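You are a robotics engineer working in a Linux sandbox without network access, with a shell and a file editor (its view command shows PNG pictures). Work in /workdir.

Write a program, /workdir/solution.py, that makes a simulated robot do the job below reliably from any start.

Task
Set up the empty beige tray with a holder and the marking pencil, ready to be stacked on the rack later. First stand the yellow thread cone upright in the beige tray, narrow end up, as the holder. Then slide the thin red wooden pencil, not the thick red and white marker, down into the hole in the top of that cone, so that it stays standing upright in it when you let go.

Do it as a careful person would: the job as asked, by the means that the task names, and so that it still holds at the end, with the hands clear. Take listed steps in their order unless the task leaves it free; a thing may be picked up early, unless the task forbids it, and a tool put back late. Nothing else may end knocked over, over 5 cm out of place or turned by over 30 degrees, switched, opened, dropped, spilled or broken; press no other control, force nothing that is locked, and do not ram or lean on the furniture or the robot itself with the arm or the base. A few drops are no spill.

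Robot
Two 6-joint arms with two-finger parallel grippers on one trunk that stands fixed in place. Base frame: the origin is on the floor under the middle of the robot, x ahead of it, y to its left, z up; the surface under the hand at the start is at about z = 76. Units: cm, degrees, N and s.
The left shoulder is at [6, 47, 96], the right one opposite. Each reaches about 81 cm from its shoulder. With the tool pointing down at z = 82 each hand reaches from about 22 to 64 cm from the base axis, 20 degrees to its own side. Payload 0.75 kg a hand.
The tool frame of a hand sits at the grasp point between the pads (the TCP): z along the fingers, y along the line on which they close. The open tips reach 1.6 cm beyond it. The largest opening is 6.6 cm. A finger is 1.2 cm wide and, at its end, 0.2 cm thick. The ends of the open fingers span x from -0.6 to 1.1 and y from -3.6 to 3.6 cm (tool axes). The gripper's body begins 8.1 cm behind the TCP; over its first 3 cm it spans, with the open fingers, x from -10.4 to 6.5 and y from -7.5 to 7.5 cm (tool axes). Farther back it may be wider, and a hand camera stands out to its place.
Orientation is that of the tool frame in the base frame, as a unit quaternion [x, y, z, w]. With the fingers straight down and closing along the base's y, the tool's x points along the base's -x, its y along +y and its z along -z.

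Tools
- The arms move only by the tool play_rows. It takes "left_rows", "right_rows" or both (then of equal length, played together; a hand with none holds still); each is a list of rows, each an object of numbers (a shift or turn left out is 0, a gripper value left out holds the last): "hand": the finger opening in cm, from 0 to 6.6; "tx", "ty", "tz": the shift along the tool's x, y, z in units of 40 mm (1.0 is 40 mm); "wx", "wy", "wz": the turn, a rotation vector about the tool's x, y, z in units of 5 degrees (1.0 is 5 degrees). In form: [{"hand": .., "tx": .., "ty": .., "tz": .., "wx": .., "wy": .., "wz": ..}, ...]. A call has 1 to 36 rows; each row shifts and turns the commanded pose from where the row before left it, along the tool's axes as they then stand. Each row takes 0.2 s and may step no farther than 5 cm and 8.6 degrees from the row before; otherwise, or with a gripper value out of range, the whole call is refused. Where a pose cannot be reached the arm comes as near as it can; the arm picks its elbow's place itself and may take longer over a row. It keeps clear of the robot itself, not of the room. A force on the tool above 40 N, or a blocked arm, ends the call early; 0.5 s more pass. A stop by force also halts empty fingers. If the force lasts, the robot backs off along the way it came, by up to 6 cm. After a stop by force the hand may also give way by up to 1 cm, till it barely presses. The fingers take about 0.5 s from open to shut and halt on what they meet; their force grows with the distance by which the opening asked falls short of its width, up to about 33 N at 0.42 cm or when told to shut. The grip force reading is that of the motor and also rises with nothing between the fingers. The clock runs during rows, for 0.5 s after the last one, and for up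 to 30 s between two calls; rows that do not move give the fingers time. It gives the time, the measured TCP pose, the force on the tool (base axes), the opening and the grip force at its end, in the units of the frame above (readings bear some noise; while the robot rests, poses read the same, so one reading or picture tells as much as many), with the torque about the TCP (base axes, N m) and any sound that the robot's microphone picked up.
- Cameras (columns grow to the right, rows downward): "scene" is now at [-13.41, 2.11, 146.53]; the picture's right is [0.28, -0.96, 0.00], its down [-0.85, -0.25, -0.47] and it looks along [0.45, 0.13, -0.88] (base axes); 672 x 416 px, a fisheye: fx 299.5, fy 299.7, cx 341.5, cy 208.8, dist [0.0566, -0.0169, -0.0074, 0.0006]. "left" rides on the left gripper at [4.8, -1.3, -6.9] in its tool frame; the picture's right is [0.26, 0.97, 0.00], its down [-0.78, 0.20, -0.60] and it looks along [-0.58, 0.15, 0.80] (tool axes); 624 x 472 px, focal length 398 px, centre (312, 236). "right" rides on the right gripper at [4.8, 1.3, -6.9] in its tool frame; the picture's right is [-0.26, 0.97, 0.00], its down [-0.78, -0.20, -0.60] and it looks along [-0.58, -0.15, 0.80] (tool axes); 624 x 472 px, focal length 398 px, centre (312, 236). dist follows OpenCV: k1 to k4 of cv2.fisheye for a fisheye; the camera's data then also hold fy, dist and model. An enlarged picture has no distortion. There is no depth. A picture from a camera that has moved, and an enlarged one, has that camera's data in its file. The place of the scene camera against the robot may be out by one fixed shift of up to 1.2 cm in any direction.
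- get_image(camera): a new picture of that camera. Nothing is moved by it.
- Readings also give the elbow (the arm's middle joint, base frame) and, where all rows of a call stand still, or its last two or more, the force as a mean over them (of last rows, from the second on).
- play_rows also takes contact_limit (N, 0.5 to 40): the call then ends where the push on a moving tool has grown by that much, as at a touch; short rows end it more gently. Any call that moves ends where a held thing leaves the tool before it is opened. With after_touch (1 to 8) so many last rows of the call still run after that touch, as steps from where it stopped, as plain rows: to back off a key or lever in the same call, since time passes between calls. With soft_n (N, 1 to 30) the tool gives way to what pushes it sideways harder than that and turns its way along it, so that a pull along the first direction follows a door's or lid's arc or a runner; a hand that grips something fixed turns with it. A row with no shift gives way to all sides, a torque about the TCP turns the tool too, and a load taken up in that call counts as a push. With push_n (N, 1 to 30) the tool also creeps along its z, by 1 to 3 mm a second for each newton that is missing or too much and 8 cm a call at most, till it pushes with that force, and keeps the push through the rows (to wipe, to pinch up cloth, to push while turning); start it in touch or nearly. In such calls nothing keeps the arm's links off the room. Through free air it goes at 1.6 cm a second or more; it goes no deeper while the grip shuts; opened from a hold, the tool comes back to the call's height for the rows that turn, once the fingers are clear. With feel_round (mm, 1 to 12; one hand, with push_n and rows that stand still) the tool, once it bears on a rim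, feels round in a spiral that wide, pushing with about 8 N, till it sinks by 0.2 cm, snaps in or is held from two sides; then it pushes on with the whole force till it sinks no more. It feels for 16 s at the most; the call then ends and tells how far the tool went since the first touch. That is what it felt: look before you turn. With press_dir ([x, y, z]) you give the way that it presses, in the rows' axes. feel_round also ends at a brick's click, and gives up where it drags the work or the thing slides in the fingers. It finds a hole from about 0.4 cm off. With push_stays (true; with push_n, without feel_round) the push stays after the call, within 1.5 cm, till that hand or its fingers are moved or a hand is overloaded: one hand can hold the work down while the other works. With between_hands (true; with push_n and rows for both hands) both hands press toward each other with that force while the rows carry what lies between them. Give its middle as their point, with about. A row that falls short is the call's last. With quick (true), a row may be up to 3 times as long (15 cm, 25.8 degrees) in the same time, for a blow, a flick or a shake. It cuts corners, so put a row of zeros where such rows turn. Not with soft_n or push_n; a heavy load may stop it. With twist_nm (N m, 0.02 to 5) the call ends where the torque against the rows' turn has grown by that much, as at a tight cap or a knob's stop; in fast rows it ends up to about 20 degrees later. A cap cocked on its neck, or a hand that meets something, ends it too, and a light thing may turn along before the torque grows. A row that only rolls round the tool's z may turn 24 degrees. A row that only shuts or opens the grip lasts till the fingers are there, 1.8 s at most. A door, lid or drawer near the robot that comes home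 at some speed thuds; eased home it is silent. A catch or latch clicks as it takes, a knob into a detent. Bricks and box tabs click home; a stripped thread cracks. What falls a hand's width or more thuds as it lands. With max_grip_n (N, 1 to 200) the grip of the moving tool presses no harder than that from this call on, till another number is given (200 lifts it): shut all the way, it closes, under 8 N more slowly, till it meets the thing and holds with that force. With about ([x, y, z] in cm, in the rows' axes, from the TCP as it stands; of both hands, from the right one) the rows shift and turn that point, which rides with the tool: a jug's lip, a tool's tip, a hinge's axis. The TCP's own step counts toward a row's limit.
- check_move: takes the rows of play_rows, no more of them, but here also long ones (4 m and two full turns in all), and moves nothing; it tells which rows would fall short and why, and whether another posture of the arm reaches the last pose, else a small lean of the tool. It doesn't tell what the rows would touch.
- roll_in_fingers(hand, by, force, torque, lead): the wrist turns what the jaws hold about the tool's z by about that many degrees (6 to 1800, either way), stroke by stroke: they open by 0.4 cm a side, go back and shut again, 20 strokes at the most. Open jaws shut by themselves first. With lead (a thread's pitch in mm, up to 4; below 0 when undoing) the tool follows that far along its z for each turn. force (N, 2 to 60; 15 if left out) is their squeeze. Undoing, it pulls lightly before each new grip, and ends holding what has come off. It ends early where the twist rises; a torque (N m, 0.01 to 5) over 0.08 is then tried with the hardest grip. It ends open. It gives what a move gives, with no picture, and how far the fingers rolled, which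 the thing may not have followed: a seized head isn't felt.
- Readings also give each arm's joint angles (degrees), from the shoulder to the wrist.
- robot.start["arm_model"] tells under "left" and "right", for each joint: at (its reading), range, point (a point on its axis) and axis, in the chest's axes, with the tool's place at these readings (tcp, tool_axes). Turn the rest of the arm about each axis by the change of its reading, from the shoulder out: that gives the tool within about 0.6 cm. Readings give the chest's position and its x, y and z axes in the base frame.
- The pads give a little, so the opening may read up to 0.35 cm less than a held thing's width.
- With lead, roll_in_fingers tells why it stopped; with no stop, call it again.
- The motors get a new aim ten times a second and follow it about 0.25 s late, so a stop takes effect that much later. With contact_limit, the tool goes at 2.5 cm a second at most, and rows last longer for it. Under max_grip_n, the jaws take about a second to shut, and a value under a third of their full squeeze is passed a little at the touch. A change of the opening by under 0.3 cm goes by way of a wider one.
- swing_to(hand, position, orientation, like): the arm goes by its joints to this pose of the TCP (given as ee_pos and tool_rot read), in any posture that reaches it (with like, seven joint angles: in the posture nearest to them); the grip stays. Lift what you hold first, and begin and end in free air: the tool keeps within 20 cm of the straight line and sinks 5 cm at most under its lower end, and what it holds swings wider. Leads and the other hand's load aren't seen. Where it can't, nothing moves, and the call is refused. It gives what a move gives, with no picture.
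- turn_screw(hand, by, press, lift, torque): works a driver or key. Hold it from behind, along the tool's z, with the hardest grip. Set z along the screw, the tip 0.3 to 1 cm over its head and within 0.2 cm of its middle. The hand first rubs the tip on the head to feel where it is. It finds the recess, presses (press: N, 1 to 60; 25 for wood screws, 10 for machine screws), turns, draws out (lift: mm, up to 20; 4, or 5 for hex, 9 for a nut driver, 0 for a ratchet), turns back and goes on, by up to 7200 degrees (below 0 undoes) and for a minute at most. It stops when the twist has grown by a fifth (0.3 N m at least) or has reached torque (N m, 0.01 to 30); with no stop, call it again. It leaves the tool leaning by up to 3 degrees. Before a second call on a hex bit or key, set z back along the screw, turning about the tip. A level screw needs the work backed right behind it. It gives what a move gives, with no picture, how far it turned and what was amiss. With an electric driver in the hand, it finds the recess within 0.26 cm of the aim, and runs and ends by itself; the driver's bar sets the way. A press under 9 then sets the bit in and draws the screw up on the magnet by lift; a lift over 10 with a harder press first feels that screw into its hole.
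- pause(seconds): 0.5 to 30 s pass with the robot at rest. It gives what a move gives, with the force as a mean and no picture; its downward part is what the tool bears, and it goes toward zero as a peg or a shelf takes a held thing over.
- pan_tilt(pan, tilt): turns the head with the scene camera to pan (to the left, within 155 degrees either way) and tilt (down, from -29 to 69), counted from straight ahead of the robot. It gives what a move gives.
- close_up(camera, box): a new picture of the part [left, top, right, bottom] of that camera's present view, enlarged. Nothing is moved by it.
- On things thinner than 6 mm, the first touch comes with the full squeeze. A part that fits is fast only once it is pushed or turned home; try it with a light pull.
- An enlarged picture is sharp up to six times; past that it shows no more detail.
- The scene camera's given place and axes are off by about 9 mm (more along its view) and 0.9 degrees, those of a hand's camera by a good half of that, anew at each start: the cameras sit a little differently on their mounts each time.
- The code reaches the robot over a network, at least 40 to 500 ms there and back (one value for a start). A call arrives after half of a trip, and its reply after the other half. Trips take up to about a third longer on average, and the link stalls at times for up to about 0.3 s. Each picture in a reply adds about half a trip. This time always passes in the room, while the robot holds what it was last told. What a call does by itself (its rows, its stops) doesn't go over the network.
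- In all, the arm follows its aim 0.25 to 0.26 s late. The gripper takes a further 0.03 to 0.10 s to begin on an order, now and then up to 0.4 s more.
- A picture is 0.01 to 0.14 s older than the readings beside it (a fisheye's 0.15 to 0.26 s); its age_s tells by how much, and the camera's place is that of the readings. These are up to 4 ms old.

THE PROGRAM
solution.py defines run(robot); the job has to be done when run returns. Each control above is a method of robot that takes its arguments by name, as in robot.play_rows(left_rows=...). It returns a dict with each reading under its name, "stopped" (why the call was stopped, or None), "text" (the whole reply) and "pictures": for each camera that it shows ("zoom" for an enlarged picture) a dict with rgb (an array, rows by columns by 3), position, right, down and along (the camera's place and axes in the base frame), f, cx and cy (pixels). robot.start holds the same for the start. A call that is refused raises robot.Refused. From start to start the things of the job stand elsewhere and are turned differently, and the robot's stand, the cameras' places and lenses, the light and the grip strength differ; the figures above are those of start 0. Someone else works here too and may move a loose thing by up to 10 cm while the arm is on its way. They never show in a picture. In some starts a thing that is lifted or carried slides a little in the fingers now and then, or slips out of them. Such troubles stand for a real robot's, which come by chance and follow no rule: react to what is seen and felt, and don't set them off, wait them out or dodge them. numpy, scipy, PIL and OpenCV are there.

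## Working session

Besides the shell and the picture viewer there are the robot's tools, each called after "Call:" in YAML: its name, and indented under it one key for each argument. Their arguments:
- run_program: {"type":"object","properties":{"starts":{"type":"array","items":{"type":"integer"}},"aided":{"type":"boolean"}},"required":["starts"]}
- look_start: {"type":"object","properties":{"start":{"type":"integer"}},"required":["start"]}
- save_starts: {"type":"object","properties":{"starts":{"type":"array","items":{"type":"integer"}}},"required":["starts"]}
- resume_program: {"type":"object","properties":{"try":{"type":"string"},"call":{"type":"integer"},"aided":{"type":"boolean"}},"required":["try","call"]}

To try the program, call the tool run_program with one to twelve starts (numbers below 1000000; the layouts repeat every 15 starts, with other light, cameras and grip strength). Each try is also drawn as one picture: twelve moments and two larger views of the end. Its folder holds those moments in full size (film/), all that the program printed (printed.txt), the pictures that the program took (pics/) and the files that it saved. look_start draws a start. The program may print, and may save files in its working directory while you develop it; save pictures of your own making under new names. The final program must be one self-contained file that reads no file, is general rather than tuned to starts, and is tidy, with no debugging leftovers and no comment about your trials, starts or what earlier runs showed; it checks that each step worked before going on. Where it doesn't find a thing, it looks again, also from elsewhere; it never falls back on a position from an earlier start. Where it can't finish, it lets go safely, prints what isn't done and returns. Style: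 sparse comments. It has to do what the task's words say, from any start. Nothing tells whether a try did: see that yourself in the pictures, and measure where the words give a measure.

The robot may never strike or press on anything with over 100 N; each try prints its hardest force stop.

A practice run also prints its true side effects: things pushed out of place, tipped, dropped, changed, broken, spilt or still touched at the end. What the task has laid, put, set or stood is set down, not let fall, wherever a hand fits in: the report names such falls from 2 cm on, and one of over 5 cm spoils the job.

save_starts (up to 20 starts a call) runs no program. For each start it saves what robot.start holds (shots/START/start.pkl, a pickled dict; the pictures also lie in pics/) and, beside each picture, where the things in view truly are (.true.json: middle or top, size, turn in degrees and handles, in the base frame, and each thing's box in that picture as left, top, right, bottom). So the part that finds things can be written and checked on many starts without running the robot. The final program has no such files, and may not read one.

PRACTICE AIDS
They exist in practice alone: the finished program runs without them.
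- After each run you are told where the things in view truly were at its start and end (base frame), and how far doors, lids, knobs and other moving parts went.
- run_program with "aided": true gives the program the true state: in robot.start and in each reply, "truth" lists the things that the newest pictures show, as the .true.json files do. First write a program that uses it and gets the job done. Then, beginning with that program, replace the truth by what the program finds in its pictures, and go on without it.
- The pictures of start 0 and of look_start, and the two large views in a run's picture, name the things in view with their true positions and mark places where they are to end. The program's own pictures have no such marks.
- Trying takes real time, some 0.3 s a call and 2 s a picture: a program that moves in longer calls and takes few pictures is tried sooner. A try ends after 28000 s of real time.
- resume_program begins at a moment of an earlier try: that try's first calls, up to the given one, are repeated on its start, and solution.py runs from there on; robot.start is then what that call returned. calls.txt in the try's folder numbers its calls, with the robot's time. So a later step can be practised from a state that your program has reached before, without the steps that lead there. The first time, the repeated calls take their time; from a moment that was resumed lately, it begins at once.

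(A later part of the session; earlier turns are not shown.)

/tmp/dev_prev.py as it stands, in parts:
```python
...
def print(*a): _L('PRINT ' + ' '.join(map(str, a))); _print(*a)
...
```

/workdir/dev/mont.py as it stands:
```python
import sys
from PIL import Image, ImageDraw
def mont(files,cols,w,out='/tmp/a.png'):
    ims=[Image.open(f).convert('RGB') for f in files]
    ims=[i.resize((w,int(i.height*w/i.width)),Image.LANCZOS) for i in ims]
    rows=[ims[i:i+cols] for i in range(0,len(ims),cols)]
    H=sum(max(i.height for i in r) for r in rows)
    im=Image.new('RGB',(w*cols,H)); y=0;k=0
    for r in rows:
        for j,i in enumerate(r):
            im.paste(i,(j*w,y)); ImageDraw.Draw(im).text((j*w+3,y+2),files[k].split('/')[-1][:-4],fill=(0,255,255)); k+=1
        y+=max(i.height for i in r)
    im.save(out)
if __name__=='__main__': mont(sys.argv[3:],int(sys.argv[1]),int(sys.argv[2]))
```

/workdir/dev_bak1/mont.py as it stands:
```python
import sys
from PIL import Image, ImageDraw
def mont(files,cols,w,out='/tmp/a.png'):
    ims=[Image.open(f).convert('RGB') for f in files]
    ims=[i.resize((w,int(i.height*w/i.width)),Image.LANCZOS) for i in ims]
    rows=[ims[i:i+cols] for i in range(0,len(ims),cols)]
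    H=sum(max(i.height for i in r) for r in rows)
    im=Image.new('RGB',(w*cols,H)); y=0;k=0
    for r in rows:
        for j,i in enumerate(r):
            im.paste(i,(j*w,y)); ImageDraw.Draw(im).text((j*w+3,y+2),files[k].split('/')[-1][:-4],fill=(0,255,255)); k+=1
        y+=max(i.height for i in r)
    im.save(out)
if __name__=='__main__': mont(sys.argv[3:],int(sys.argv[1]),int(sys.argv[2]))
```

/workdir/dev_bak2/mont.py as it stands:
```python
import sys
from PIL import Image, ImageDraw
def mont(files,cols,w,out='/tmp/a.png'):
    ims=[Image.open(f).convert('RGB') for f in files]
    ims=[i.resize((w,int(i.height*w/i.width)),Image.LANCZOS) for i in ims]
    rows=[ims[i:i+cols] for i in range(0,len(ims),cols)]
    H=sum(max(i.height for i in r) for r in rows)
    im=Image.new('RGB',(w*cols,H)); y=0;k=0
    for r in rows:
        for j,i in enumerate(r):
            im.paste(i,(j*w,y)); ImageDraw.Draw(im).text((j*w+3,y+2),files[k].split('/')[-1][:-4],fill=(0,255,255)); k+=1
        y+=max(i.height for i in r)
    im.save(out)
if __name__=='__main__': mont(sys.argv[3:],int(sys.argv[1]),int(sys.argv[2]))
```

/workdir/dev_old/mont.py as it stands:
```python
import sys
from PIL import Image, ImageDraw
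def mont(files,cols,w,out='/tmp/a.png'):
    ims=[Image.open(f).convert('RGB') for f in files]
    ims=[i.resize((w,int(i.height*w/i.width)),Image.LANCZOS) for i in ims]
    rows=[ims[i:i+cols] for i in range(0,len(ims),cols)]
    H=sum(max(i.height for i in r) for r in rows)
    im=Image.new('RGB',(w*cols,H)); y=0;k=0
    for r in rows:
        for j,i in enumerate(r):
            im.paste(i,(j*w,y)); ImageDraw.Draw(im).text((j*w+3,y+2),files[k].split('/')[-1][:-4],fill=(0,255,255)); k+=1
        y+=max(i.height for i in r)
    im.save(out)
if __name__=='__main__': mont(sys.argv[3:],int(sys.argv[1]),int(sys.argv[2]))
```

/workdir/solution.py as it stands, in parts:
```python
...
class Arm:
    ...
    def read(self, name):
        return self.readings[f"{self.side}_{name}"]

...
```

```bash
cd /workdir && F=""; for r in runs/037_*; do f=$(ls $r/pics/*_zoom.png | tail -1); cp $f /tmp/$(basename $r | sed 's/.*start//').png; F="$F /tmp/$(basename $r | sed 's/.*start//').png"; done; ./py dev/mont.py 6 240 $F; cp /tmp/a.png /tmp/ends.png; ./py dev/mont.py 4 330 runs/037_start224/film/*.png; cp /tmp/a.png /tmp/b.png
```

```text
(no output)
```

View /tmp/ends.png

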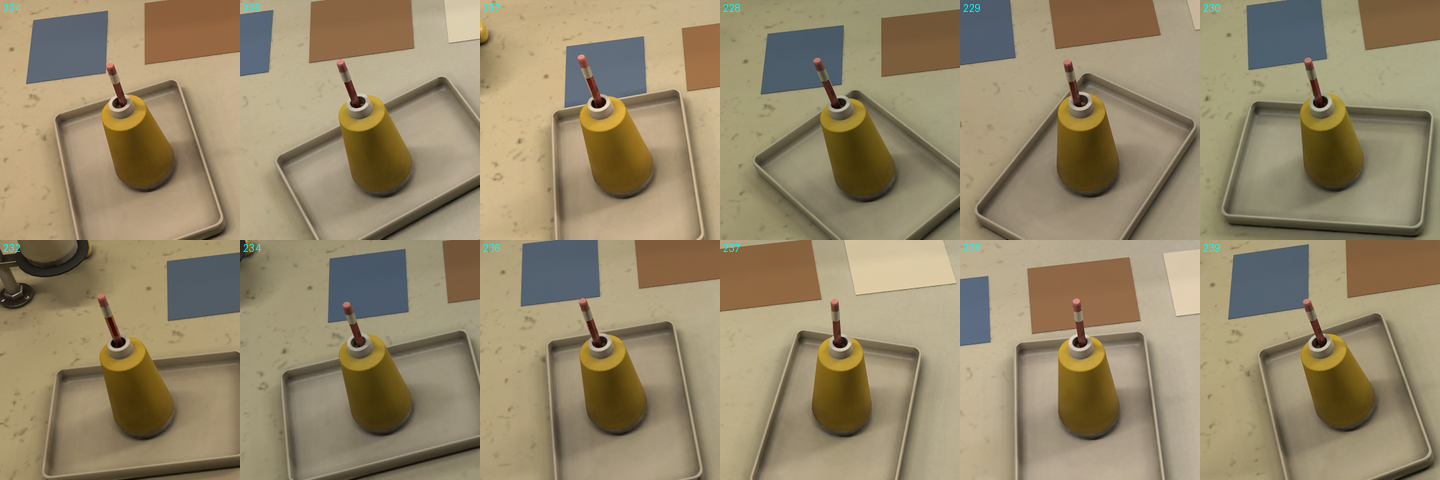

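View /tmp/b.png

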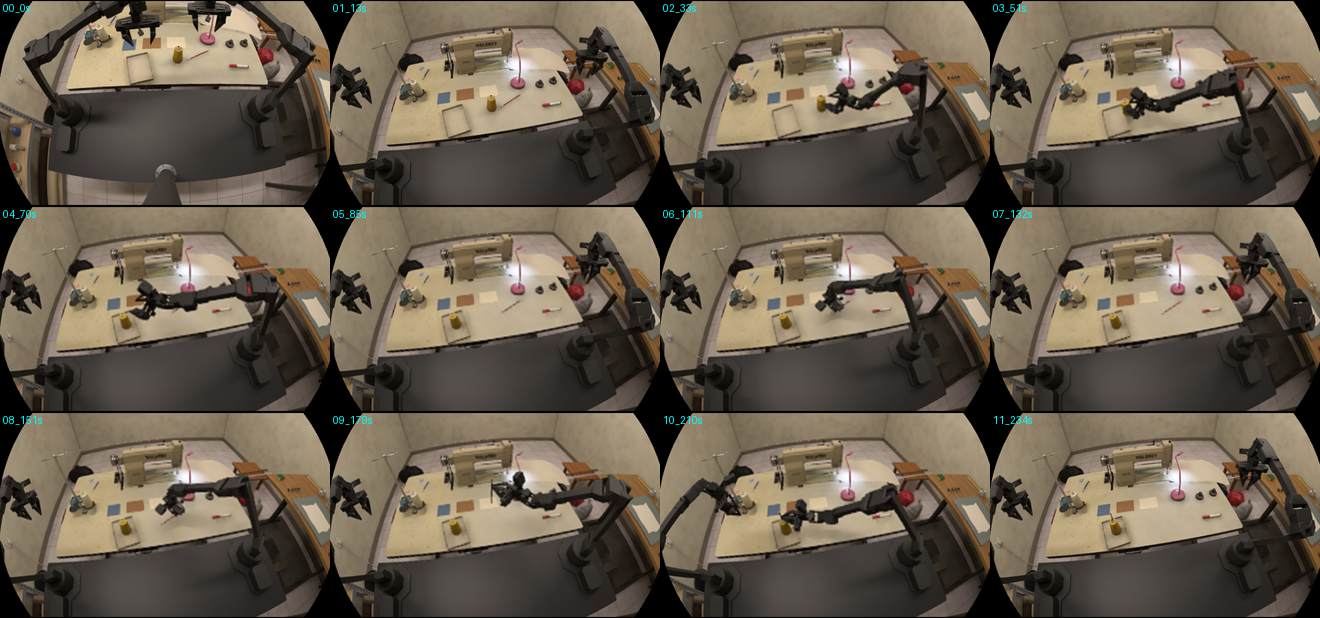

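```bash
cd /workdir && grep -h "^TARGET" runs/027_start5/solution.py; sed -i "s/^TARGET, WINDOW, SEED, NEAR = .*/TARGET, WINDOW, SEED, NEAR = 'cone', (5, 14), 7, None/" dev/inject.py; ./build inject.py
```

```text
TARGET, WINDOW, SEED = 'cone', (6, 20), 2
1457 solution.py
```

Call:
run_program:
  starts: [0,6,9,12,13,14]
  aided: true

```text
start 0: the program ran to its end; ended at 256 s after 195 calls; force stops 0; side effects: none; picture: runs/038_start0/film.png
truly, at the start (base frame, cm): thread cone middle [47.5, -7.7, 81.8], turned -63.0 degrees; button tray middle [39.9, 9.8, 77.0], turned 114.0 degrees; pencil middle [51.4, -14.0, 76.4], turned -1.0 degrees; pocket piece middle [61.5, -3.0, 76.0]; lamp button middle [66.1, -24.5, 79.7], slid to -0.0 (shut 0.0, open 0.2); lamp gooseneck middle [72.8, -25.7, 92.3], turned to 0.2 degrees (shut 0.0, open -30.0); gooseneck lamp middle [64.5, -24.5, 77.7], turned 90.0 degrees; marker pen middle [42.5, -47.8, 76.9], turned 90.0 degrees; table drawer middle [47.7, 11.0, 66.2], slid to 0.0 (shut 0.0, open 22.0)
truly, at the end (base frame, cm): thread cone middle [39.8, 10.0, 82.2], turned -33.0 degrees; button tray middle [39.5, 10.2, 77.0], turned 113.0 degrees; pencil middle [39.9, 9.9, 85.0], turned 155.0 degrees; marker pen middle [42.5, -47.8, 76.9], turned 90.0 degrees; thread cone middle [63.0, 44.0, 88.2], turned 90.0 degrees
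truly, parts that move: lamp button slides from 0 (shut) to 2 (open) mm: -0 at the start, -0 to -0 on the way, -0 at the end; lamp gooseneck turns from 0 (shut) to -30 (open) degrees: 0.2 at the start, 0.2 to 0.2 on the way, 0.2 at the end; table drawer slides from 0 (shut) to 220 (open) mm: 0 at the start, 0 to 0 on the way, 0 at the end; presser foot lifter turns from 0 (shut) to 70 (open) degrees: -0 at the start, -0 to -0 on the way, -0 at the end
Setback: the right arm was stopped: the held thing left the tool
Setback: the cone is not where the hand expected it
Done: the cone stands in the tray and the pencil stands in the cone.

start 6: the program ran to its end; ended at 277 s after 169 calls; force stops 0; side effects: none; picture: runs/038_start6/film.png
truly, at the start (base frame, cm): thread cone middle [31.7, -12.2, 81.8], turned 38.0 degrees; button tray middle [33.3, 9.7, 77.0], turned 37.0 degrees; pencil middle [36.3, -40.6, 76.4], turned 171.0 degrees; pocket facing middle [51.5, -7.0, 76.0]; test swatch middle [51.0, 8.0, 76.0]; thread cone middle [53.0, 24.0, 88.2], turned 90.0 degrees; lamp gooseneck middle [62.8, -45.7, 92.3], turned to 0.2 degrees (shut 0.0, open -30.0); pocket piece middle [51.5, -23.0, 76.0]; marker pen middle [32.5, -52.7, 76.9], turned 90.0 degrees; lamp button middle [56.1, -44.5, 79.7], slid to -0.0 (shut 0.0, open 0.2); gooseneck lamp middle [54.5, -44.5, 77.7], turned 90.0 degrees
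truly, at the end (base frame, cm): thread cone middle [33.1, 10.2, 82.2], turned 60.0 degrees; button tray middle [33.3, 9.7, 77.0], turned 37.0 degrees; pencil middle [33.3, 10.2, 85.0], turned 172.0 degrees; marker pen middle [32.5, -52.7, 76.9], turned 90.0 degrees; lamp gooseneck middle [62.8, -45.7, 92.3], turned to 0.2 degrees (shut 0.0, open -30.0); pattern weight middle [51.0, -60.0, 78.2], turned 90.0 degrees; thread cone middle [53.0, 24.0, 88.2], turned 90.0 degrees; lamp button middle [56.1, -44.5, 79.7], slid to -0.0 (shut 0.0, open 0.2); gooseneck lamp middle [54.5, -44.5, 77.7], turned 90.0 degrees
truly, parts that move: lamp gooseneck turns from 0 (shut) to -30 (open) degrees: 0.2 at the start, 0.2 to 0.2 on the way, 0.2 at the end; lamp button slides from 0 (shut) to 2 (open) mm: -0 at the start, -0 to -0 on the way, -0 at the end; presser foot lifter turns from 0 (shut) to 70 (open) degrees: -0 at the start, -0 to -0 on the way, -0 at the end; presser foot slides from -1 (shut) to 11 (open) mm: 0.1 at the start, 0.1 to 0.1 on the way, 0.1 at the end; needle bar slides from 0 (shut) to 31 (open) mm: 0 at the start, 0 to 0 on the way, 0 at the end; lamp head turns from 0 (shut) to 40 (open) degrees: 0 at the start, 0 to 0 on the way, 0 at the end
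Setback: the cone has been moved
Setback: the right arm was stopped: the held thing left the tool
Done: the cone stands in the tray and the pencil stands in the cone.

start 9: the program ran to its end; ended at 318 s after 232 calls; force stops 0; side effects: none; picture: runs/038_start9/film.png
truly, at the start (base frame, cm): thread cone middle [44.3, -9.9, 81.8], turned -150.0 degrees; button tray middle [37.8, 11.0, 77.0], turned -83.0 degrees; pencil middle [46.7, -34.1, 76.4], turned 69.0 degrees; pocket facing middle [56.5, -2.0, 76.0]; test swatch middle [56.0, 13.0, 76.0]; thread cone middle [58.0, 29.0, 88.2], turned 90.0 degrees; table drawer middle [42.7, -4.0, 66.2], slid to 0.0 (shut 0.0, open 22.0)
truly, at the end (base frame, cm): thread cone middle [37.9, 11.7, 82.2], turned -135.0 degrees; button tray middle [37.9, 11.1, 77.0], turned -83.0 degrees; pencil middle [37.9, 11.7, 85.0], turned 19.0 degrees; marker pen middle [37.5, -47.6, 76.9], turned 90.0 degrees; thread cone middle [58.0, 29.0, 88.2], turned 90.0 degrees; pattern weight middle [56.0, -55.0, 78.2], turned 90.0 degrees
truly, parts that move: table drawer slides from 0 (shut) to 220 (open) mm: 0 at the start, 0 to 0 on the way, 0 at the end; lamp button slides from 0 (shut) to 2 (open) mm: -0 at the start, -0 to -0 on the way, -0 at the end; lamp gooseneck turns from 0 (shut) to -30 (open) degrees: 0.2 at the start, 0.2 to 0.2 on the way, 0.2 at the end; presser foot lifter turns from 0 (shut) to 70 (open) degrees: -0 at the start, -0 to -0 on the way, -0 at the end; lamp head turns from 0 (shut) to 40 (open) degrees: 0 at the start, 0 to 0 on the way, 0 at the end
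Setback: the right arm was stopped: the held thing left the tool
Setback: the cone has slid in the fingers
Setback: the right arm was stopped: stopped in row 10 (right hand): the held thing left the tool; the commanded pose is now the measured one
Setback: the pencil is not where the hand expected it
Done: the cone stands in the tray and the pencil stands in the cone.

start 12: the program ran to its end; ended at 226 s after 153 calls; force stops 0; side effects: none; picture: runs/038_start12/film.png
truly, at the start (base frame, cm): thread cone middle [48.2, -38.3, 81.8], turned -4.0 degrees; button tray middle [34.3, -7.7, 77.0], turned 160.0 degrees; pencil middle [33.1, -33.6, 76.4], turned -63.0 degrees; thread cone middle [58.0, 29.0, 88.2], turned 90.0 degrees; marker pen middle [37.5, -65.1, 76.9], turned 90.0 degrees; lamp gooseneck middle [67.8, -40.7, 92.3], turned to 0.2 degrees (shut 0.0, open -30.0); pattern weight middle [56.0, -55.0, 78.2], turned 90.0 degrees; lamp button middle [61.1, -39.5, 79.7], slid to -0.0 (shut 0.0, open 0.2); gooseneck lamp middle [59.5, -39.5, 77.7], turned 90.0 degrees; flat screwdriver middle [63.8, 35.0, 77.2], turned 92.0 degrees; full bobbin middle [70.3, 45.0, 76.8], turned 90.0 degrees; empty bobbin middle [70.3, 41.8, 76.8], turned 90.0 degrees; pattern weight middle [58.0, -67.0, 78.2], turned 90.0 degrees
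truly, at the end (base frame, cm): thread cone middle [34.4, -6.5, 82.2], turned 34.0 degrees; button tray middle [34.3, -7.7, 77.0], turned 160.0 degrees; pencil middle [34.4, -6.7, 85.0], turned -90.0 degrees; marker pen middle [37.5, -65.1, 76.9], turned 90.0 degrees; thread cone middle [58.0, 29.0, 88.2], turned 90.0 degrees
truly, parts that move: lamp gooseneck turns from 0 (shut) to -30 (open) degrees: 0.2 at the start, 0.2 to 0.2 on the way, 0.2 at the end; lamp button slides from 0 (shut) to 2 (open) mm: -0 at the start, -0 to -0 on the way, -0 at the end; presser foot lifter turns from 0 (shut) to 70 (open) degrees: -0 at the start, -0 to -0 on the way, -0 at the end; table drawer slides from 0 (shut) to 220 (open) mm: 0 at the start, 0 to 0 on the way, 0 at the end; needle bar slides from 0 (shut) to 31 (open) mm: 0 at the start, 0 to 0 on the way, 0 at the end; presser foot slides from -1 (shut) to 11 (open) mm: 0.1 at the start, 0.1 to 0.1 on the way, 0.1 at the end; lamp head turns from 0 (shut) to 40 (open) degrees: 0 at the start, 0 to 0 on the way, 0 at the end
Setback: the right arm was stopped: the held thing left the tool
Done: the cone stands in the tray and the pencil stands in the cone.

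start 13: the program ran to its end; ended at 190 s after 157 calls; force stops 0; side effects: none; picture: runs/038_start13/film.png
truly, at the start (base frame, cm): thread cone middle [34.5, -22.0, 81.8], turned 33.0 degrees; button tray middle [38.8, -0.8, 77.0], turned -2.0 degrees; pencil middle [39.6, -43.5, 76.4], turned 93.0 degrees; thread cone middle [58.0, 29.0, 88.2], turned 90.0 degrees; lamp gooseneck middle [67.8, -40.7, 92.3], turned to 0.2 degrees (shut 0.0, open -30.0); pattern weight middle [56.0, -55.0, 78.2], turned 90.0 degrees; marker pen middle [37.5, -69.2, 76.9], turned 90.0 degrees; lamp button middle [61.1, -39.5, 79.7], slid to -0.0 (shut 0.0, open 0.2); gooseneck lamp middle [59.5, -39.5, 77.7], turned 90.0 degrees; flat screwdriver middle [63.8, 35.0, 77.2], turned 92.0 degrees; pattern weight middle [58.0, -67.0, 78.2], turned 90.0 degrees
truly, at the end (base frame, cm): thread cone middle [39.3, -1.1, 82.2], turned 39.0 degrees; button tray middle [38.8, -0.8, 77.0], turned -2.0 degrees; pencil middle [39.4, -1.1, 85.0], turned -113.0 degrees; marker pen middle [37.5, -69.2, 76.9], turned 90.0 degrees; thread cone middle [58.0, 29.0, 88.2], turned 90.0 degrees; pattern weight middle [56.0, -55.0, 78.2], turned 90.0 degrees
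truly, parts that move: lamp gooseneck turns from 0 (shut) to -30 (open) degrees: 0.2 at the start, 0.2 to 0.2 on the way, 0.2 at the end; lamp button slides from 0 (shut) to 2 (open) mm: -0 at the start, -0 to -0 on the way, -0 at the end; table drawer slides from 0 (shut) to 220 (open) mm: 0 at the start, 0 to 0 on the way, 0 at the end; presser foot lifter turns from 0 (shut) to 70 (open) degrees: -0 at the start, -0 to -0 on the way, -0 at the end
Setback: the right arm was stopped: the held thing left the tool
Done: the cone stands in the tray and the pencil stands in the cone.

start 14: the program ran to its end; ended at 285 s after 196 calls; force stops 0; side effects: none; picture: runs/038_start14/film.png
truly, at the start (base frame, cm): thread cone middle [41.7, -8.1, 81.8], turned -70.0 degrees; button tray middle [36.1, 14.5, 77.0], turned -168.0 degrees; pencil middle [45.3, -21.1, 76.4], turned -61.0 degrees; pocket piece middle [56.5, -8.0, 76.0]; lamp gooseneck middle [67.8, -30.7, 92.3], turned to 0.2 degrees (shut 0.0, open -30.0); lamp button middle [61.1, -29.5, 79.7], slid to -0.0 (shut 0.0, open 0.2); pocket facing middle [56.5, 8.0, 76.0]; gooseneck lamp middle [59.5, -29.5, 77.7], turned 90.0 degrees; table drawer middle [42.7, 6.0, 66.2], slid to 0.0 (shut 0.0, open 22.0); marker pen middle [37.5, -46.8, 76.9], turned 90.0 degrees; test swatch middle [56.0, 23.0, 76.0]
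truly, at the end (base frame, cm): thread cone middle [36.9, 15.1, 82.2], turned -47.0 degrees; button tray middle [36.2, 14.7, 77.0], turned -168.0 degrees; pencil middle [37.0, 15.1, 85.0], turned 175.0 degrees; marker pen middle [37.5, -46.8, 76.9], turned 90.0 degrees; thread cone middle [58.0, 39.0, 88.2], turned 90.0 degrees
truly, parts that move: lamp gooseneck turns from 0 (shut) to -30 (open) degrees: 0.2 at the start, 0.2 to 0.2 on the way, 0.2 at the end; lamp button slides from 0 (shut) to 2 (open) mm: -0 at the start, -0 to -0 on the way, -0 at the end; table drawer slides from 0 (shut) to 220 (open) mm: 0 at the start, 0 to 0 on the way, 0 at the end; presser foot lifter turns from 0 (shut) to 70 (open) degrees: -0 at the start, -0 to -0 on the way, -0 at the end
Setback: the cone has slid in the fingers
Setback: the right arm was stopped: the held thing left the tool
Done: the cone stands in the tray and the pencil stands in the cone.
```

```bash
cd /workdir && for r in runs/038_*; do echo "$(basename $r): $(grep -o 'take_cone(Grasp([a-z]*,h[0-9.]*' $r/log.txt | sed 's/take_cone(Grasp(//' | tr '\n' ' ')"; done; ./build final && cmp solution.py final_v3.py && echo same_as_v3; grep -nE "harness|INJECT|truth|open\(|practice" solution.py; grep -n "#" solution.py
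```

```text
038_start0: right,h7.4 right,h7.4 right,h7.4 
038_start12: right,h7.4 right,h7.4 
038_start13: right,h7.4 right,h7.4 
038_start14: right,h7.4 right,h7.4 right,h7.4 
038_start6: right,h7.4 right,h7.4 right,h7.4 
038_start9: right,h7.4 right,h7.4 right,h7.4 
1366 solution.py
same_as_v3
18:CONE_PROFILE = [(1.2, 3.1), (10.05, 2.19), (10.34, 1.67)]  # height and radius of the thread
837:    # Looking
899:    # Room to move
935:    # The cone
1096:    # The pencil
1321:    # Setbacks
```

```bash
cd /workdir && cmp solution.py final_v3.py && wc -l solution.py && python3 -c "import ast;ast.parse(open('solution.py').read());print('ok')"; grep -n "open(\|pickle\|truth\|imwrite\|\.save(" solution.py; ls; cat build
```

```text
1366 solution.py
ok
__pycache__
build
dev
dev_bak1
dev_bak2
dev_old
final_v1.py
final_v2.py
final_v3.py
lg
lq
pics
py
runs
shots
sm
solution.py
start0
#!/bin/bash
cd /workdir/dev; if [ "$1" = final ]; then cat p1_geom.py p2_see.py p3_arm.py p4_job.py > ../solution.py; else cat p1_geom.py p2_see.py p3_arm.py p4_job.py harness.py $1 > ../solution.py; fi; cd ..; python3 -m py_compile solution.py && wc -l solution.py
```

```bash
cd /workdir && sed -n 1,520p solution.py
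```

```text
"""Stands the yellow thread cone in the beige tray, then slides the red pencil into its hole."""
from contextlib import suppress
from copy import copy
from dataclasses import dataclass
from functools import cached_property
from itertools import islice, product

import cv2
import numpy as np
from scipy import ndimage, optimize
from scipy.spatial.transform import Rotation

TABLE = 76.0
FAR_LIMIT = 72.0
UP = np.array([0.0, 0.0, 1.0])

CONE_HEIGHT = 11.6
CONE_PROFILE = [(1.2, 3.1), (10.05, 2.19), (10.34, 1.67)]  # height and radius of the thread
PENCIL_LENGTH = 17.2
TRAY_HALF = np.array([10.0, 7.0])
TRAY_FLOOR = 0.4
TRAY_RIM = 2.0

OPEN = 6.6
PENCIL_OPENING = 2.6
TRAVEL_HEIGHT = 100.0
CARRY_GAP = 3.8
ATTEMPTS = 36


class Setback(Exception):
    """A step went wrong; the job goes on from a new look at the table."""


class Impasse(Setback):
    """A thing cannot be found or reached."""


def unit(v):
    v = np.asarray(v, float)
    return v / np.maximum(np.linalg.norm(v, axis=-1, keepdims=True), 1e-12)


def norm(v):
    return float(np.linalg.norm(v))


def flat(v):
    return np.array([v[0], v[1], 0.0])


def apart(points, place):
    """Distance as seen from above."""
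    return np.linalg.norm((points - place)[..., :2], axis=-1)


def at_height(v, z):
    return np.array([v[0], v[1], z])


def heading(degrees):
    return np.array([np.cos(np.radians(degrees)), np.sin(np.radians(degrees)), 0.0])


def azimuth(v):
    return float(np.degrees(np.arctan2(v[1], v[0])))


def wrap(degrees):
    return (degrees + 180.0) % 360.0 - 180.0


def angle(a, b):
    return float(np.degrees(np.arccos(np.clip(unit(a) @ unit(b), -1, 1))))


def turn(vector):
    return Rotation.from_rotvec(vector, degrees=True).as_matrix()


def turn_vector(R):
    return Rotation.from_matrix(R).as_rotvec(degrees=True)


def turn_onto(a, b):
    return turn(unit(np.cross(a, b)) * angle(a, b))


def euler(order, angles):
    return Rotation.from_euler(order, angles, degrees=True).as_matrix()


def frame(z, x):
    z = unit(z)
    x = unit(x - z * (x @ z))
    return np.column_stack([x, np.cross(z, x), z])


@dataclass
class Rod:
    """The cone or the pencil: the end that belongs down, and the way to its other end."""
    foot: np.ndarray
    axis: np.ndarray

    def at(self, height):
        return self.foot + np.multiply.outer(height, self.axis)

    @property
    def tilt(self):
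        return angle(self.axis, UP)

    def seen_from(self, p, R):
        return Rod((self.foot - p) @ R, self.axis @ R)

    def carried_to(self, p, R):
        return Rod(p + R @ self.foot, R @ self.axis)

    def centred(self):
        """A rod in the tool's frame, put midway between the pads."""
        return Rod(self.foot * [1, 0, 1], unit(self.axis * [1, 0, 1]))


@dataclass
class Tray:
    centre: np.ndarray
    yaw: float

    def inside(self, points):
        """How far points lie within the rim, seen from above."""
        local = (points - self.centre) @ euler("Z", self.yaw)
        return np.min(TRAY_HALF - np.abs(local[..., :2]), axis=-1)


class View:
    """A picture with its camera."""

    def __init__(self, picture, table_colour=1.0):
        self.rgb = (picture["rgb"] / table_colour).astype(np.float32)
        self.p = np.array(picture["position"], float)
        axes = np.column_stack([picture["right"], picture["down"], picture["along"]])
        self.R = Rotation.from_matrix(axes).as_matrix()
        self.f = np.array([picture["f"], picture.get("fy", picture["f"])], float)
        self.c = np.array([picture["cx"], picture["cy"]], float)
        self.fisheye = picture["dist"] if picture.get("model") == "fisheye" else None
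        self.size = np.array(self.rgb.shape[1::-1])

    @cached_property
    def tint(self):
        """Per pixel: redness, yellowness and brightness, all relative to the table."""
        c = cv2.GaussianBlur(self.rgb, (0, 0), 0.8)
        log = np.log(c + 0.03)
        return np.dstack([log[..., 0] - log[..., 1], log[..., 1] - log[..., 2], c.max(-1)])

    def project(self, points):
        q = (np.asarray(points, float) - self.p) @ self.R
        if self.fisheye is None:
            return q[..., :2] / np.maximum(q[..., 2:], 0.1) * self.f + self.c
        r = np.maximum(np.linalg.norm(q[..., :2], axis=-1, keepdims=True), 1e-9)
        t = np.arctan2(r, q[..., 2:])
        t = t * (1 + sum(k * t ** (2 * i + 2) for i, k in enumerate(self.fisheye)))
        return q[..., :2] / r * t * self.f + self.c

    def ray(self, pixels):
        m = (np.asarray(pixels, float) - self.c) / self.f
        return unit(np.concatenate([m, np.ones(m.shape[:-1] + (1,))], -1) @ self.R.T)

    def hit(self, pixels, z):
        d = self.ray(pixels)
        return self.p + d * (z - self.p[2]) / np.minimum(d[..., 2:], -1e-3)

    def scale(self, point):
        """Pixels per cm at a point."""
        return self.f[0] / max((point - self.p) @ self.R[:, 2], 1.0)

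    def shows(self, pixels, margin=0):
        return np.all((pixels >= margin) & (pixels <= self.size - 1 - margin), axis=-1)

    def sample(self, pixels, image=None):
        pixels = np.asarray(pixels, np.float32)
        grid = pixels if pixels.ndim == 3 else pixels.reshape(1, -1, 2)
        out = cv2.remap(self.rgb if image is None else image, grid, None, cv2.INTER_LINEAR,
                        borderMode=cv2.BORDER_REPLICATE)
        return out if pixels.ndim == 3 else out[0]

    def tint_at(self, points):
        """The tint at places in the room; black where the picture does not show them."""
        pixels = self.project(points)
        return self.sample(pixels, self.tint) * self.shows(pixels)[..., None]

    def aligned(self, seen, known):
        """This view, with its camera moved so that a cone seen in it is where it is known to be."""
        view, Q = copy(self), turn_onto(seen.axis, known.axis)
        view.R, view.p = Q @ self.R, known.at(CONE_HEIGHT) + Q @ (self.p - seen.at(CONE_HEIGHT))
        return view

    def along_ray(self, point, z):
        return self.p + (point - self.p) * (z - self.p[2]) / (point[2] - self.p[2])


def table_grid(x_range, y_range, step, z):
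    xs, ys = np.arange(*x_range, step), np.arange(*y_range, step)
    return np.stack(np.meshgrid(xs, ys, [z], indexing="ij"), -1)[:, :, 0]


def table_colour(view):
    pixels = view.project(table_grid((36, 56), (-50, 45), 1.0, TABLE).reshape(-1, 3))
    colours = view.sample(pixels[view.shows(pixels)])
    total = colours.sum(1)
    return np.median(colours[total > 0.7 * np.percentile(total, 75)], axis=0)


def is_yellow(tint):
    """The thread's colour; dark pixels must be yellower, as the black fingers reflect it."""
    red, yellow, bright = np.moveaxis(tint, -1, 0)
    return (yellow > np.maximum(0.9 - 1.1 * bright, 0.35)) & (red > -0.1) & (red < 0.36) & (bright > 0.1)


def yellow_outlines(view):
    """Edge points of the yellow patches in a picture, the largest patch first."""
    mask = cv2.morphologyEx(is_yellow(view.tint).astype(np.uint8), cv2.MORPH_OPEN, np.ones((3, 3), np.uint8))
    smooth = cv2.GaussianBlur(mask.astype(np.float32), (0, 0), 2.0)
    slope = np.dstack(np.gradient(smooth)[::-1])
    contours = cv2.findContours(mask, cv2.RETR_EXTERNAL, cv2.CHAIN_APPROX_NONE)[0]
    outlines = []
    for contour in sorted(contours, key=cv2.contourArea, reverse=True)[:4]:
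        points = contour[::max(1, len(contour) // 220), 0].astype(float)
        points = points[view.shows(points, 6)]
        if cv2.contourArea(contour) < 150 or len(points) < 30:
            continue
        out = -unit(view.sample(points, slope))
        steps = np.arange(-3.5, 4.6, 0.5)
        across = view.sample(points[:, None] + steps[:, None] * out[:, None])
        change = across[:, :1] - across[:, -1:]
        share = ((across - across[:, -1:]) * change).sum(-1) / ((change**2).sum(-1) + 1e-6)
        edge = steps[0] - 0.25 + 0.5 * np.clip(share, 0, 1).sum(1)
        contrast = np.clip(np.linalg.norm(change[:, 0], axis=1) / 0.12 - 0.5, 0.01, 1)
        weight = contrast * np.where(across[:, -1].max(-1) > 0.3, 1.0, 0.3)
        outlines.append((points + edge[:, None] * out, weight, cv2.contourArea(contour)))
    return outlines


def cone_hull(view, cone):
    t = np.linspace(0, 2 * np.pi, 48, endpoint=False)
    ring = np.column_stack([np.cos(t), np.sin(t)]) @ frame(cone.axis, view.p - cone.foot)[:, :2].T
    pixels = view.project(np.vstack([cone.at(h) + r * ring for h, r in CONE_PROFILE]))
    return pixels[cv2.convexHull(pixels.astype(np.float32), returnPoints=False)[:, 0]]


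def fit_cone(view, outline, guess, place_slack, tilt_slack):
    """The cone whose outline fits the edge points best, and the share of them that it explains."""
    points, weight, _ = outline
    axes = frame(guess.axis, view.p - guess.foot)

    def cone(x):
        axis = unit(axes @ [x[3], x[4], 1.0])
        return Rod(guess.at(6.0) + x[:3] - 6.0 * axis, axis)

    def outside(x):
        hull = cone_hull(view, cone(x))
        normal = unit((np.roll(hull, -1, 0) - hull) @ [[0, -1], [1, 0]])
        return (points @ normal.T - (hull * normal).sum(1)).max(1)

    x = np.zeros(5)
    stiffness = 3.0 / np.array([*place_slack, *np.radians([tilt_slack] * 2)])
    fine = max(0.8, 0.03 * view.scale(guess.at(6.0)))
    for tolerance in (30 * fine, 5 * fine, fine):
        def misfit(x):
            e = outside(x) / tolerance
            return np.r_[weight * np.sign(e) * np.sqrt(np.log1p(e * e)), x * stiffness * fine / tolerance]
        x = optimize.least_squares(misfit, x, x_scale=[1, 1, 1, 0.2, 0.2], max_nfev=25, ftol=1e-4).x
    return cone(x), float(np.average(np.abs(outside(x)) < 1.5 * fine, weights=weight))


def cone_cover(view, cone):
    """The share of the cone's outline, as far as no hand hides it, that is yellow."""
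    mask = np.zeros(view.rgb.shape[:2], np.uint8)
    cv2.fillConvexPoly(mask, np.clip(cone_hull(view, cone), -5000, 5000).astype(np.int32), 1)
    tint = view.tint[mask > 0]
    return is_yellow(tint).sum() / max(1, np.sum(is_yellow(tint) | (tint[:, 2] > 0.4)))


def track_cone(view, guess, tilt_slack=4.0):
    """The cone near where it is expected, or None."""
    best, least = None, 1.25
    for outline, slide in product(yellow_outlines(view)[:1], (0, -3, -6, 3)):
        cone, share = fit_cone(view, outline, Rod(guess.at(slide), guess.axis), [4.0] * 3, tilt_slack)
        cover = cone_cover(view, cone)
        if share > 0.5 and cover > 0.7 and share + cover > least:
            best, least = cone, share + cover + 0.03
            if cover > 0.88:
                break
    return best


def underside(cone):
    """The height of the cone's lowest point."""
    return min(cone.at(h)[2] - r * norm(cone.axis[:2]) for h, r in [(0.0, 3.1), CONE_PROFILE[1]])


def find_cone(view):
    """The cone standing, leaning or lying anywhere on the table, or None."""
    for outline in yellow_outlines(view):
        middle = outline[0].mean(0)
        place = view.hit(middle, TABLE + 5.6)
        if not (10 < place[0] < 80 and abs(place[1]) < 75 and outline[2] > 10 * view.scale(place)**2):
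            continue
        cone, share = fit_cone(view, outline, Rod(at_height(place, TABLE), UP), [4, 4, 1.5], 3.0)
        if share < 0.68 or cone.tilt > 8:
            place = view.hit(middle, TABLE + 3.0)
            fits = [fit_cone(view, outline, Rod(place - 5.6 * heading(yaw), heading(yaw)), [4, 4, 1.5], 25.0)
                    for yaw in range(0, 360, 45)]
            cone, share = max([(cone, share + 0.08), *fits], key=lambda fit: fit[1])
        if share > 0.5 and cone_cover(view, cone) > 0.7:
            middle = view.along_ray(cone.at(5.6), cone.at(5.6)[2] + TABLE + 0.2 - underside(cone))
            axis = UP if cone.tilt < 6 else cone.axis
            return Rod(middle - 5.6 * axis, axis)
    return None


def turned_grids(centre, half, step, yaws):
    """Square grids on a level plane; the first index runs along the yaw."""
    s = np.arange(-half, half, step)
    for yaw in yaws:
        yield yaw, centre + s[:, None, None] * heading(yaw) + s[None, :, None] * heading(yaw + 90)


def either_side(image, reach, axis):
    return np.roll(image, reach, axis), np.roll(image, -reach, axis)


def find_tray(view, centre, half, yaws=range(0, 180, 3)):
    """The rectangle of the tray's shaded walls, and how clearly it shows."""
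    step = 0.25
    best = (None, 0.0)
    for yaw, grid in turned_grids(at_height(centre, TABLE + 1.0), half, step, yaws):
        red, yellow, bright = np.moveaxis(view.tint_at(grid), -1, 0)
        beige = (np.abs(red) < 0.15) & (np.abs(yellow) < 0.25) & (bright > 0.2)
        level = cv2.GaussianBlur(np.log(bright + 0.05), (0, 0), 1.2)
        sides = []
        for axis in (0, 1):
            shade = np.minimum(*either_side(level, 6, axis)) - level
            shade = np.clip(shade / 0.12, -0.3, 1) * np.logical_and(*either_side(beige, 6, axis)) * beige
            shade = ndimage.uniform_filter1d(shade, int((2 * TRAY_HALF[1 - axis] - 2) / step), 1 - axis)
            sides += either_side(ndimage.uniform_filter1d(shade, 3, axis), round((TRAY_HALF[axis] - 0.2) / step), axis)
        score = sum(np.sqrt(np.maximum(side, 0) + 0.05) for side in sides)**2 / 16 - 0.05
        score *= cv2.blur(beige.astype(np.float32), (40, 60)) > 0.3
        i = np.unravel_index(score.argmax(), score.shape)
        if score[i] > best[1]:
            best = (Tray(at_height(grid[i], TABLE), yaw), float(score[i]))
    return best


class Table:
    """Where the table top is bare, and where the lamp stands on it."""

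    def __init__(self, view):
        self.grid = table_grid((15, 76), (-65, 55), 0.5, TABLE)
        red, yellow, bright = np.moveaxis(view.tint_at(self.grid), -1, 0)
        self.bare = (np.abs(red) < 0.13) & (yellow > -0.3) & (bright > 0.5)
        pink = ndimage.distance_transform_edt((red > 0.17) & (yellow < -0.22) & (bright > 0.3))
        self.lamp = self.grid[pink >= pink.max() / 2].mean(0) - [1.5, 0, 0] if pink.max() > 4 else None

    def room(self, without):
        """Per grid point: the distance to the nearest thing or edge, not counting a rod that has gone."""
        gone = apart(self.grid[:, :, None], without.at(np.arange(0, 20.0, 2))).min(-1) < 4
        return 0.5 * ndimage.distance_transform_edt(np.pad(self.bare | gone, 1))[1:-1, 1:-1]


def paint(tint):
    """How much a tint is the pencil's red rather than the lamp's pink or a dark corner."""
    red, yellow, bright = np.moveaxis(tint, -1, 0)
    red = (red - 2.0 * np.clip(-yellow - 0.33, 0, 0.15)) / np.sqrt(bright + 0.03)
    return np.clip(red, 0, 1) * np.clip((bright - 0.05) / 0.08, 0, 1)


def pure_red(tint):
    return (tint[..., 1] > -0.38 * tint[..., 0]) & (tint[..., 2] > 0.25)


def red_strokes(view, centre, half, count=4):
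    """The most likely places of a thin red line of the pencil's length lying on the table."""
    step, found = 0.25, []
    for yaw, grid in turned_grids(at_height(centre, TABLE + 0.5), half, step, range(0, 180, 3)):
        tint = view.tint_at(grid)
        red = paint(tint)
        ridge = np.clip((red - np.maximum(*either_side(red, 3, 1))) / 0.2, 0, 1)
        ridge *= (np.minimum(*either_side(tint[..., 2], 4, 1)) > 0.3) & pure_red(tint) & (grid[..., 0] < FAR_LIMIT)
        score = ndimage.uniform_filter1d(ridge, int(13 / step), 0)
        score -= 0.5 * np.maximum(*either_side(score, int(16 / step), 0))
        for _ in range(2):
            i, j = np.unravel_index(score.argmax(), score.shape)
            found.append((score[i, j], grid[i, j], heading(yaw)))
            score[max(0, i - 60):i + 60, max(0, j - 12):j + 12] = 0
    strokes = []
    for score, middle, axis in sorted(found, key=lambda f: -f[0]):
        if score > 0.15 and all(norm(middle - other.at(8.6)) > 5 for other in strokes):
            strokes.append(Rod(middle - 8.6 * axis, axis))
    return strokes[:count]


def trace_pencil(view, guess, slack, span=(1.5, 14.8)):
    """The plane through the camera that holds the pencil: its normal, and how clear the line is."""
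    heights = np.linspace(*span, 60)
    heights = heights[view.shows(view.project(guess.at(heights)), 2)]
    if len(heights) < 12:
        return None, 0.0
    heights = np.linspace(heights[0], heights[-1], 60)
    side = unit(np.cross(guess.axis, guess.foot - view.p))
    step = 0.05
    offsets = step * np.arange(-round((slack + 1) / step), round((slack + 1) / step) + 1)
    strip = guess.at(heights)[:, None] + offsets[:, None] * side
    red = paint(view.tint_at(strip))
    core = ndimage.uniform_filter1d(red, 11, 1)
    ground = np.maximum(*either_side(ndimage.uniform_filter1d(red, 3, 1), 14, 1))
    ridge = np.clip((core - ground) / 0.25, 0, 1)
    ends = np.arange(20, len(offsets) - 20, 2)
    t, rows = np.linspace(0, 1, 60), np.arange(60)
    lines = np.rint(ends[:, None, None] * (1 - t) + ends[None, :, None] * t).astype(int)
    scores = (ridge[rows, lines] + 0.2 * (core - ground)[rows, lines]).mean(-1)
    line = lines[np.unravel_index(scores.argmax(), scores.shape)]
    good = ridge[rows, line] > 0.4
    if good.sum() < 12:
        return None, 0.0
    window = line[good, None] + np.arange(-13, 14)
    excess = red[rows[good, None], window] - ground[rows, line][good, None]
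    mass = np.clip(excess / excess.max(1, keepdims=True) * 4 - 1, 0, 1)
    middle = (mass * offsets[window]).sum(1) / mass.sum(1)
    weight = np.ones(len(middle))
    for _ in range(6):
        fit = np.polyfit(heights[good], middle, 1, w=weight)
        weight = 1 / np.hypot(1, (np.polyval(fit, heights[good]) - middle) / 0.04)
    a, b = (guess.at(h) + np.polyval(fit, h) * side - view.p for h in span)
    return unit(np.cross(a, b)), float(ridge[rows, line].mean())


def pencil_ends(view, guess, slack, hidden_below=-99.0):
    """Slides the pattern of point, paint, ferrule and eraser along a line: shift and match."""
    step = 0.05
    heights = np.arange(-slack - 2, PENCIL_LENGTH + slack + 2, step)
    side = unit(np.cross(guess.axis, guess.foot - view.p))
    tint = view.tint_at(guess.at(heights)[:, None] + np.arange(-8, 9)[:, None] * 0.1 * side)
    red = paint(tint)
    flanks = np.array([red[:, :2].mean(1), red[:, -2:].mean(1)])
    ridge = red[:, 5:12].max(1) - flanks.min(0)
    core = tint[:, 7:10].mean(1)
    wood = np.clip((core[:, 1] - 0.75 * core[:, 0]) / 0.1, 0, 1) * (ridge > 0.08) * (core[:, 1] > 0.1)
    seen = ((core[:, 2] > 0.25) | (ridge > 0.5)) & (heights > hidden_below) & (flanks.max(0) < 0.6)
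    painted = (np.clip((ridge - 0.1) / 0.2, 0, 1) * (1 - wood) * 2 - 1) * seen
    shifts = np.arange(-slack, slack + step, step)
    h = heights - shifts[:, None]
    point, body, ferrule = (1.0 * ((h > a) & (h < b)) for a, b in ((0.4, 1.5), (1.5, PENCIL_LENGTH), (14.7, 16.1)))
    match = ((body - 2 * ferrule) @ painted + (point - ferrule) @ (wood * seen)) * step
    match -= 0.5 * np.maximum(np.abs(shifts) - 2.5, 0)
    return float(np.median(shifts[match > match.max() - 0.03])), float(match.max())


def crossing(planes, guess):
    """The rod in which two planes (normal, point) meet, level with a guess."""
    normals = [normal for normal, _ in planes]
    axis = unit(np.cross(*normals))
    axis *= np.sign(axis @ guess.axis)
    return Rod(np.linalg.solve([*normals, axis], [n @ p for n, p in planes] + [axis @ guess.foot]), axis)


def at_rest(view, pencil, tray):
    """Moves a pencil along the lines of sight to where the table, the tray's floor and its rim bear it."""
    along = np.linspace(-0.5, 0.5, 70) * PENCIL_LENGTH
    slopes = np.linspace(-0.4, 0.4, 81)
    for _ in range(3):
        inside = tray.inside(pencil.at(along + PENCIL_LENGTH / 2))
        ground = np.full(70, TRAY_FLOOR * (inside.mean() > 0))
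        if inside.max() > 0.8 and inside.min() < -0.8:
            ground = np.where(np.abs(inside) < 0.3, TRAY_RIM, TRAY_FLOOR * (inside > 0))
        middles = (ground - np.outer(slopes, along)).max(1) + 0.01 * np.abs(slopes)
        heights = TABLE + 0.4 + middles.min() + slopes[middles.argmin()] * along[[0, -1]]
        a, b = map(view.along_ray, pencil.at([0, PENCIL_LENGTH]), heights)
        pencil = Rod((a + b) / 2 - unit(b - a) * PENCIL_LENGTH / 2, unit(b - a))
    return pencil


def lying_pencil(view, guess, slack, tray):
    """The pencil lying near a guess, and how much of its pattern is seen (cm)."""
    for reach in (slack, 0.4):
        normal, _ = trace_pencil(view, guess, reach)
        if normal is None:
            return None, 0.0
        level = frame(guess.axis, UP)[:, 0]
        guess = at_rest(view, crossing([(normal, view.p), (level, guess.foot)], guess), tray)
    shift, match = pencil_ends(view, guess, slack + 1.5)
    tint = view.tint_at(guess.at(shift + np.linspace(2, 14, 30)))
    if np.sum(pure_red(tint) & (paint(tint) > 0.3)) < 0.4 * np.sum(paint(tint) > 0.3):
        return None, 0.0
    return Rod(guess.at(shift), guess.axis), match


def standing_pencil(views, guess, slack, cone):
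    """The pencil over or in the cone's hole, from two views, or None."""
    hidden = (cone.at(CONE_HEIGHT) - guess.foot) @ guess.axis
    for reach in (slack, 0.5):
        normals = [trace_pencil(view, guess, reach, (max(hidden + 0.8, 1.5), 13.0))[0] for view in views]
        if any(normal is None for normal in normals):
            return None
        guess = crossing([(normal, view.p) for normal, view in zip(normals, views)], guess)
    if hidden > 3:
        return guess
    shifts, matches = np.transpose([pencil_ends(view, guess, 3.5, hidden) for view in views])
    if matches.max() < 2.5:
        return None
    agreed = abs(shifts[0] - shifts[1]) < 1
    return Rod(guess.at(shifts.mean() if agreed else shifts[matches.argmax()]), guess.axis)


def holds_pencil(view, cone):
    """Whether the pencil's red shows on the white top of the cone's tube."""
    disc = table_grid((-1, 1.01), (-1, 1.01), 0.1, 0.0).reshape(-1, 3)
    red, yellow, _ = view.tint_at(cone.at(CONE_HEIGHT) + disc[apart(disc, 0) < 1.05]).T
    return np.mean((red > 0.35) & (yellow < red)) > 0.09


class Eyes:
```

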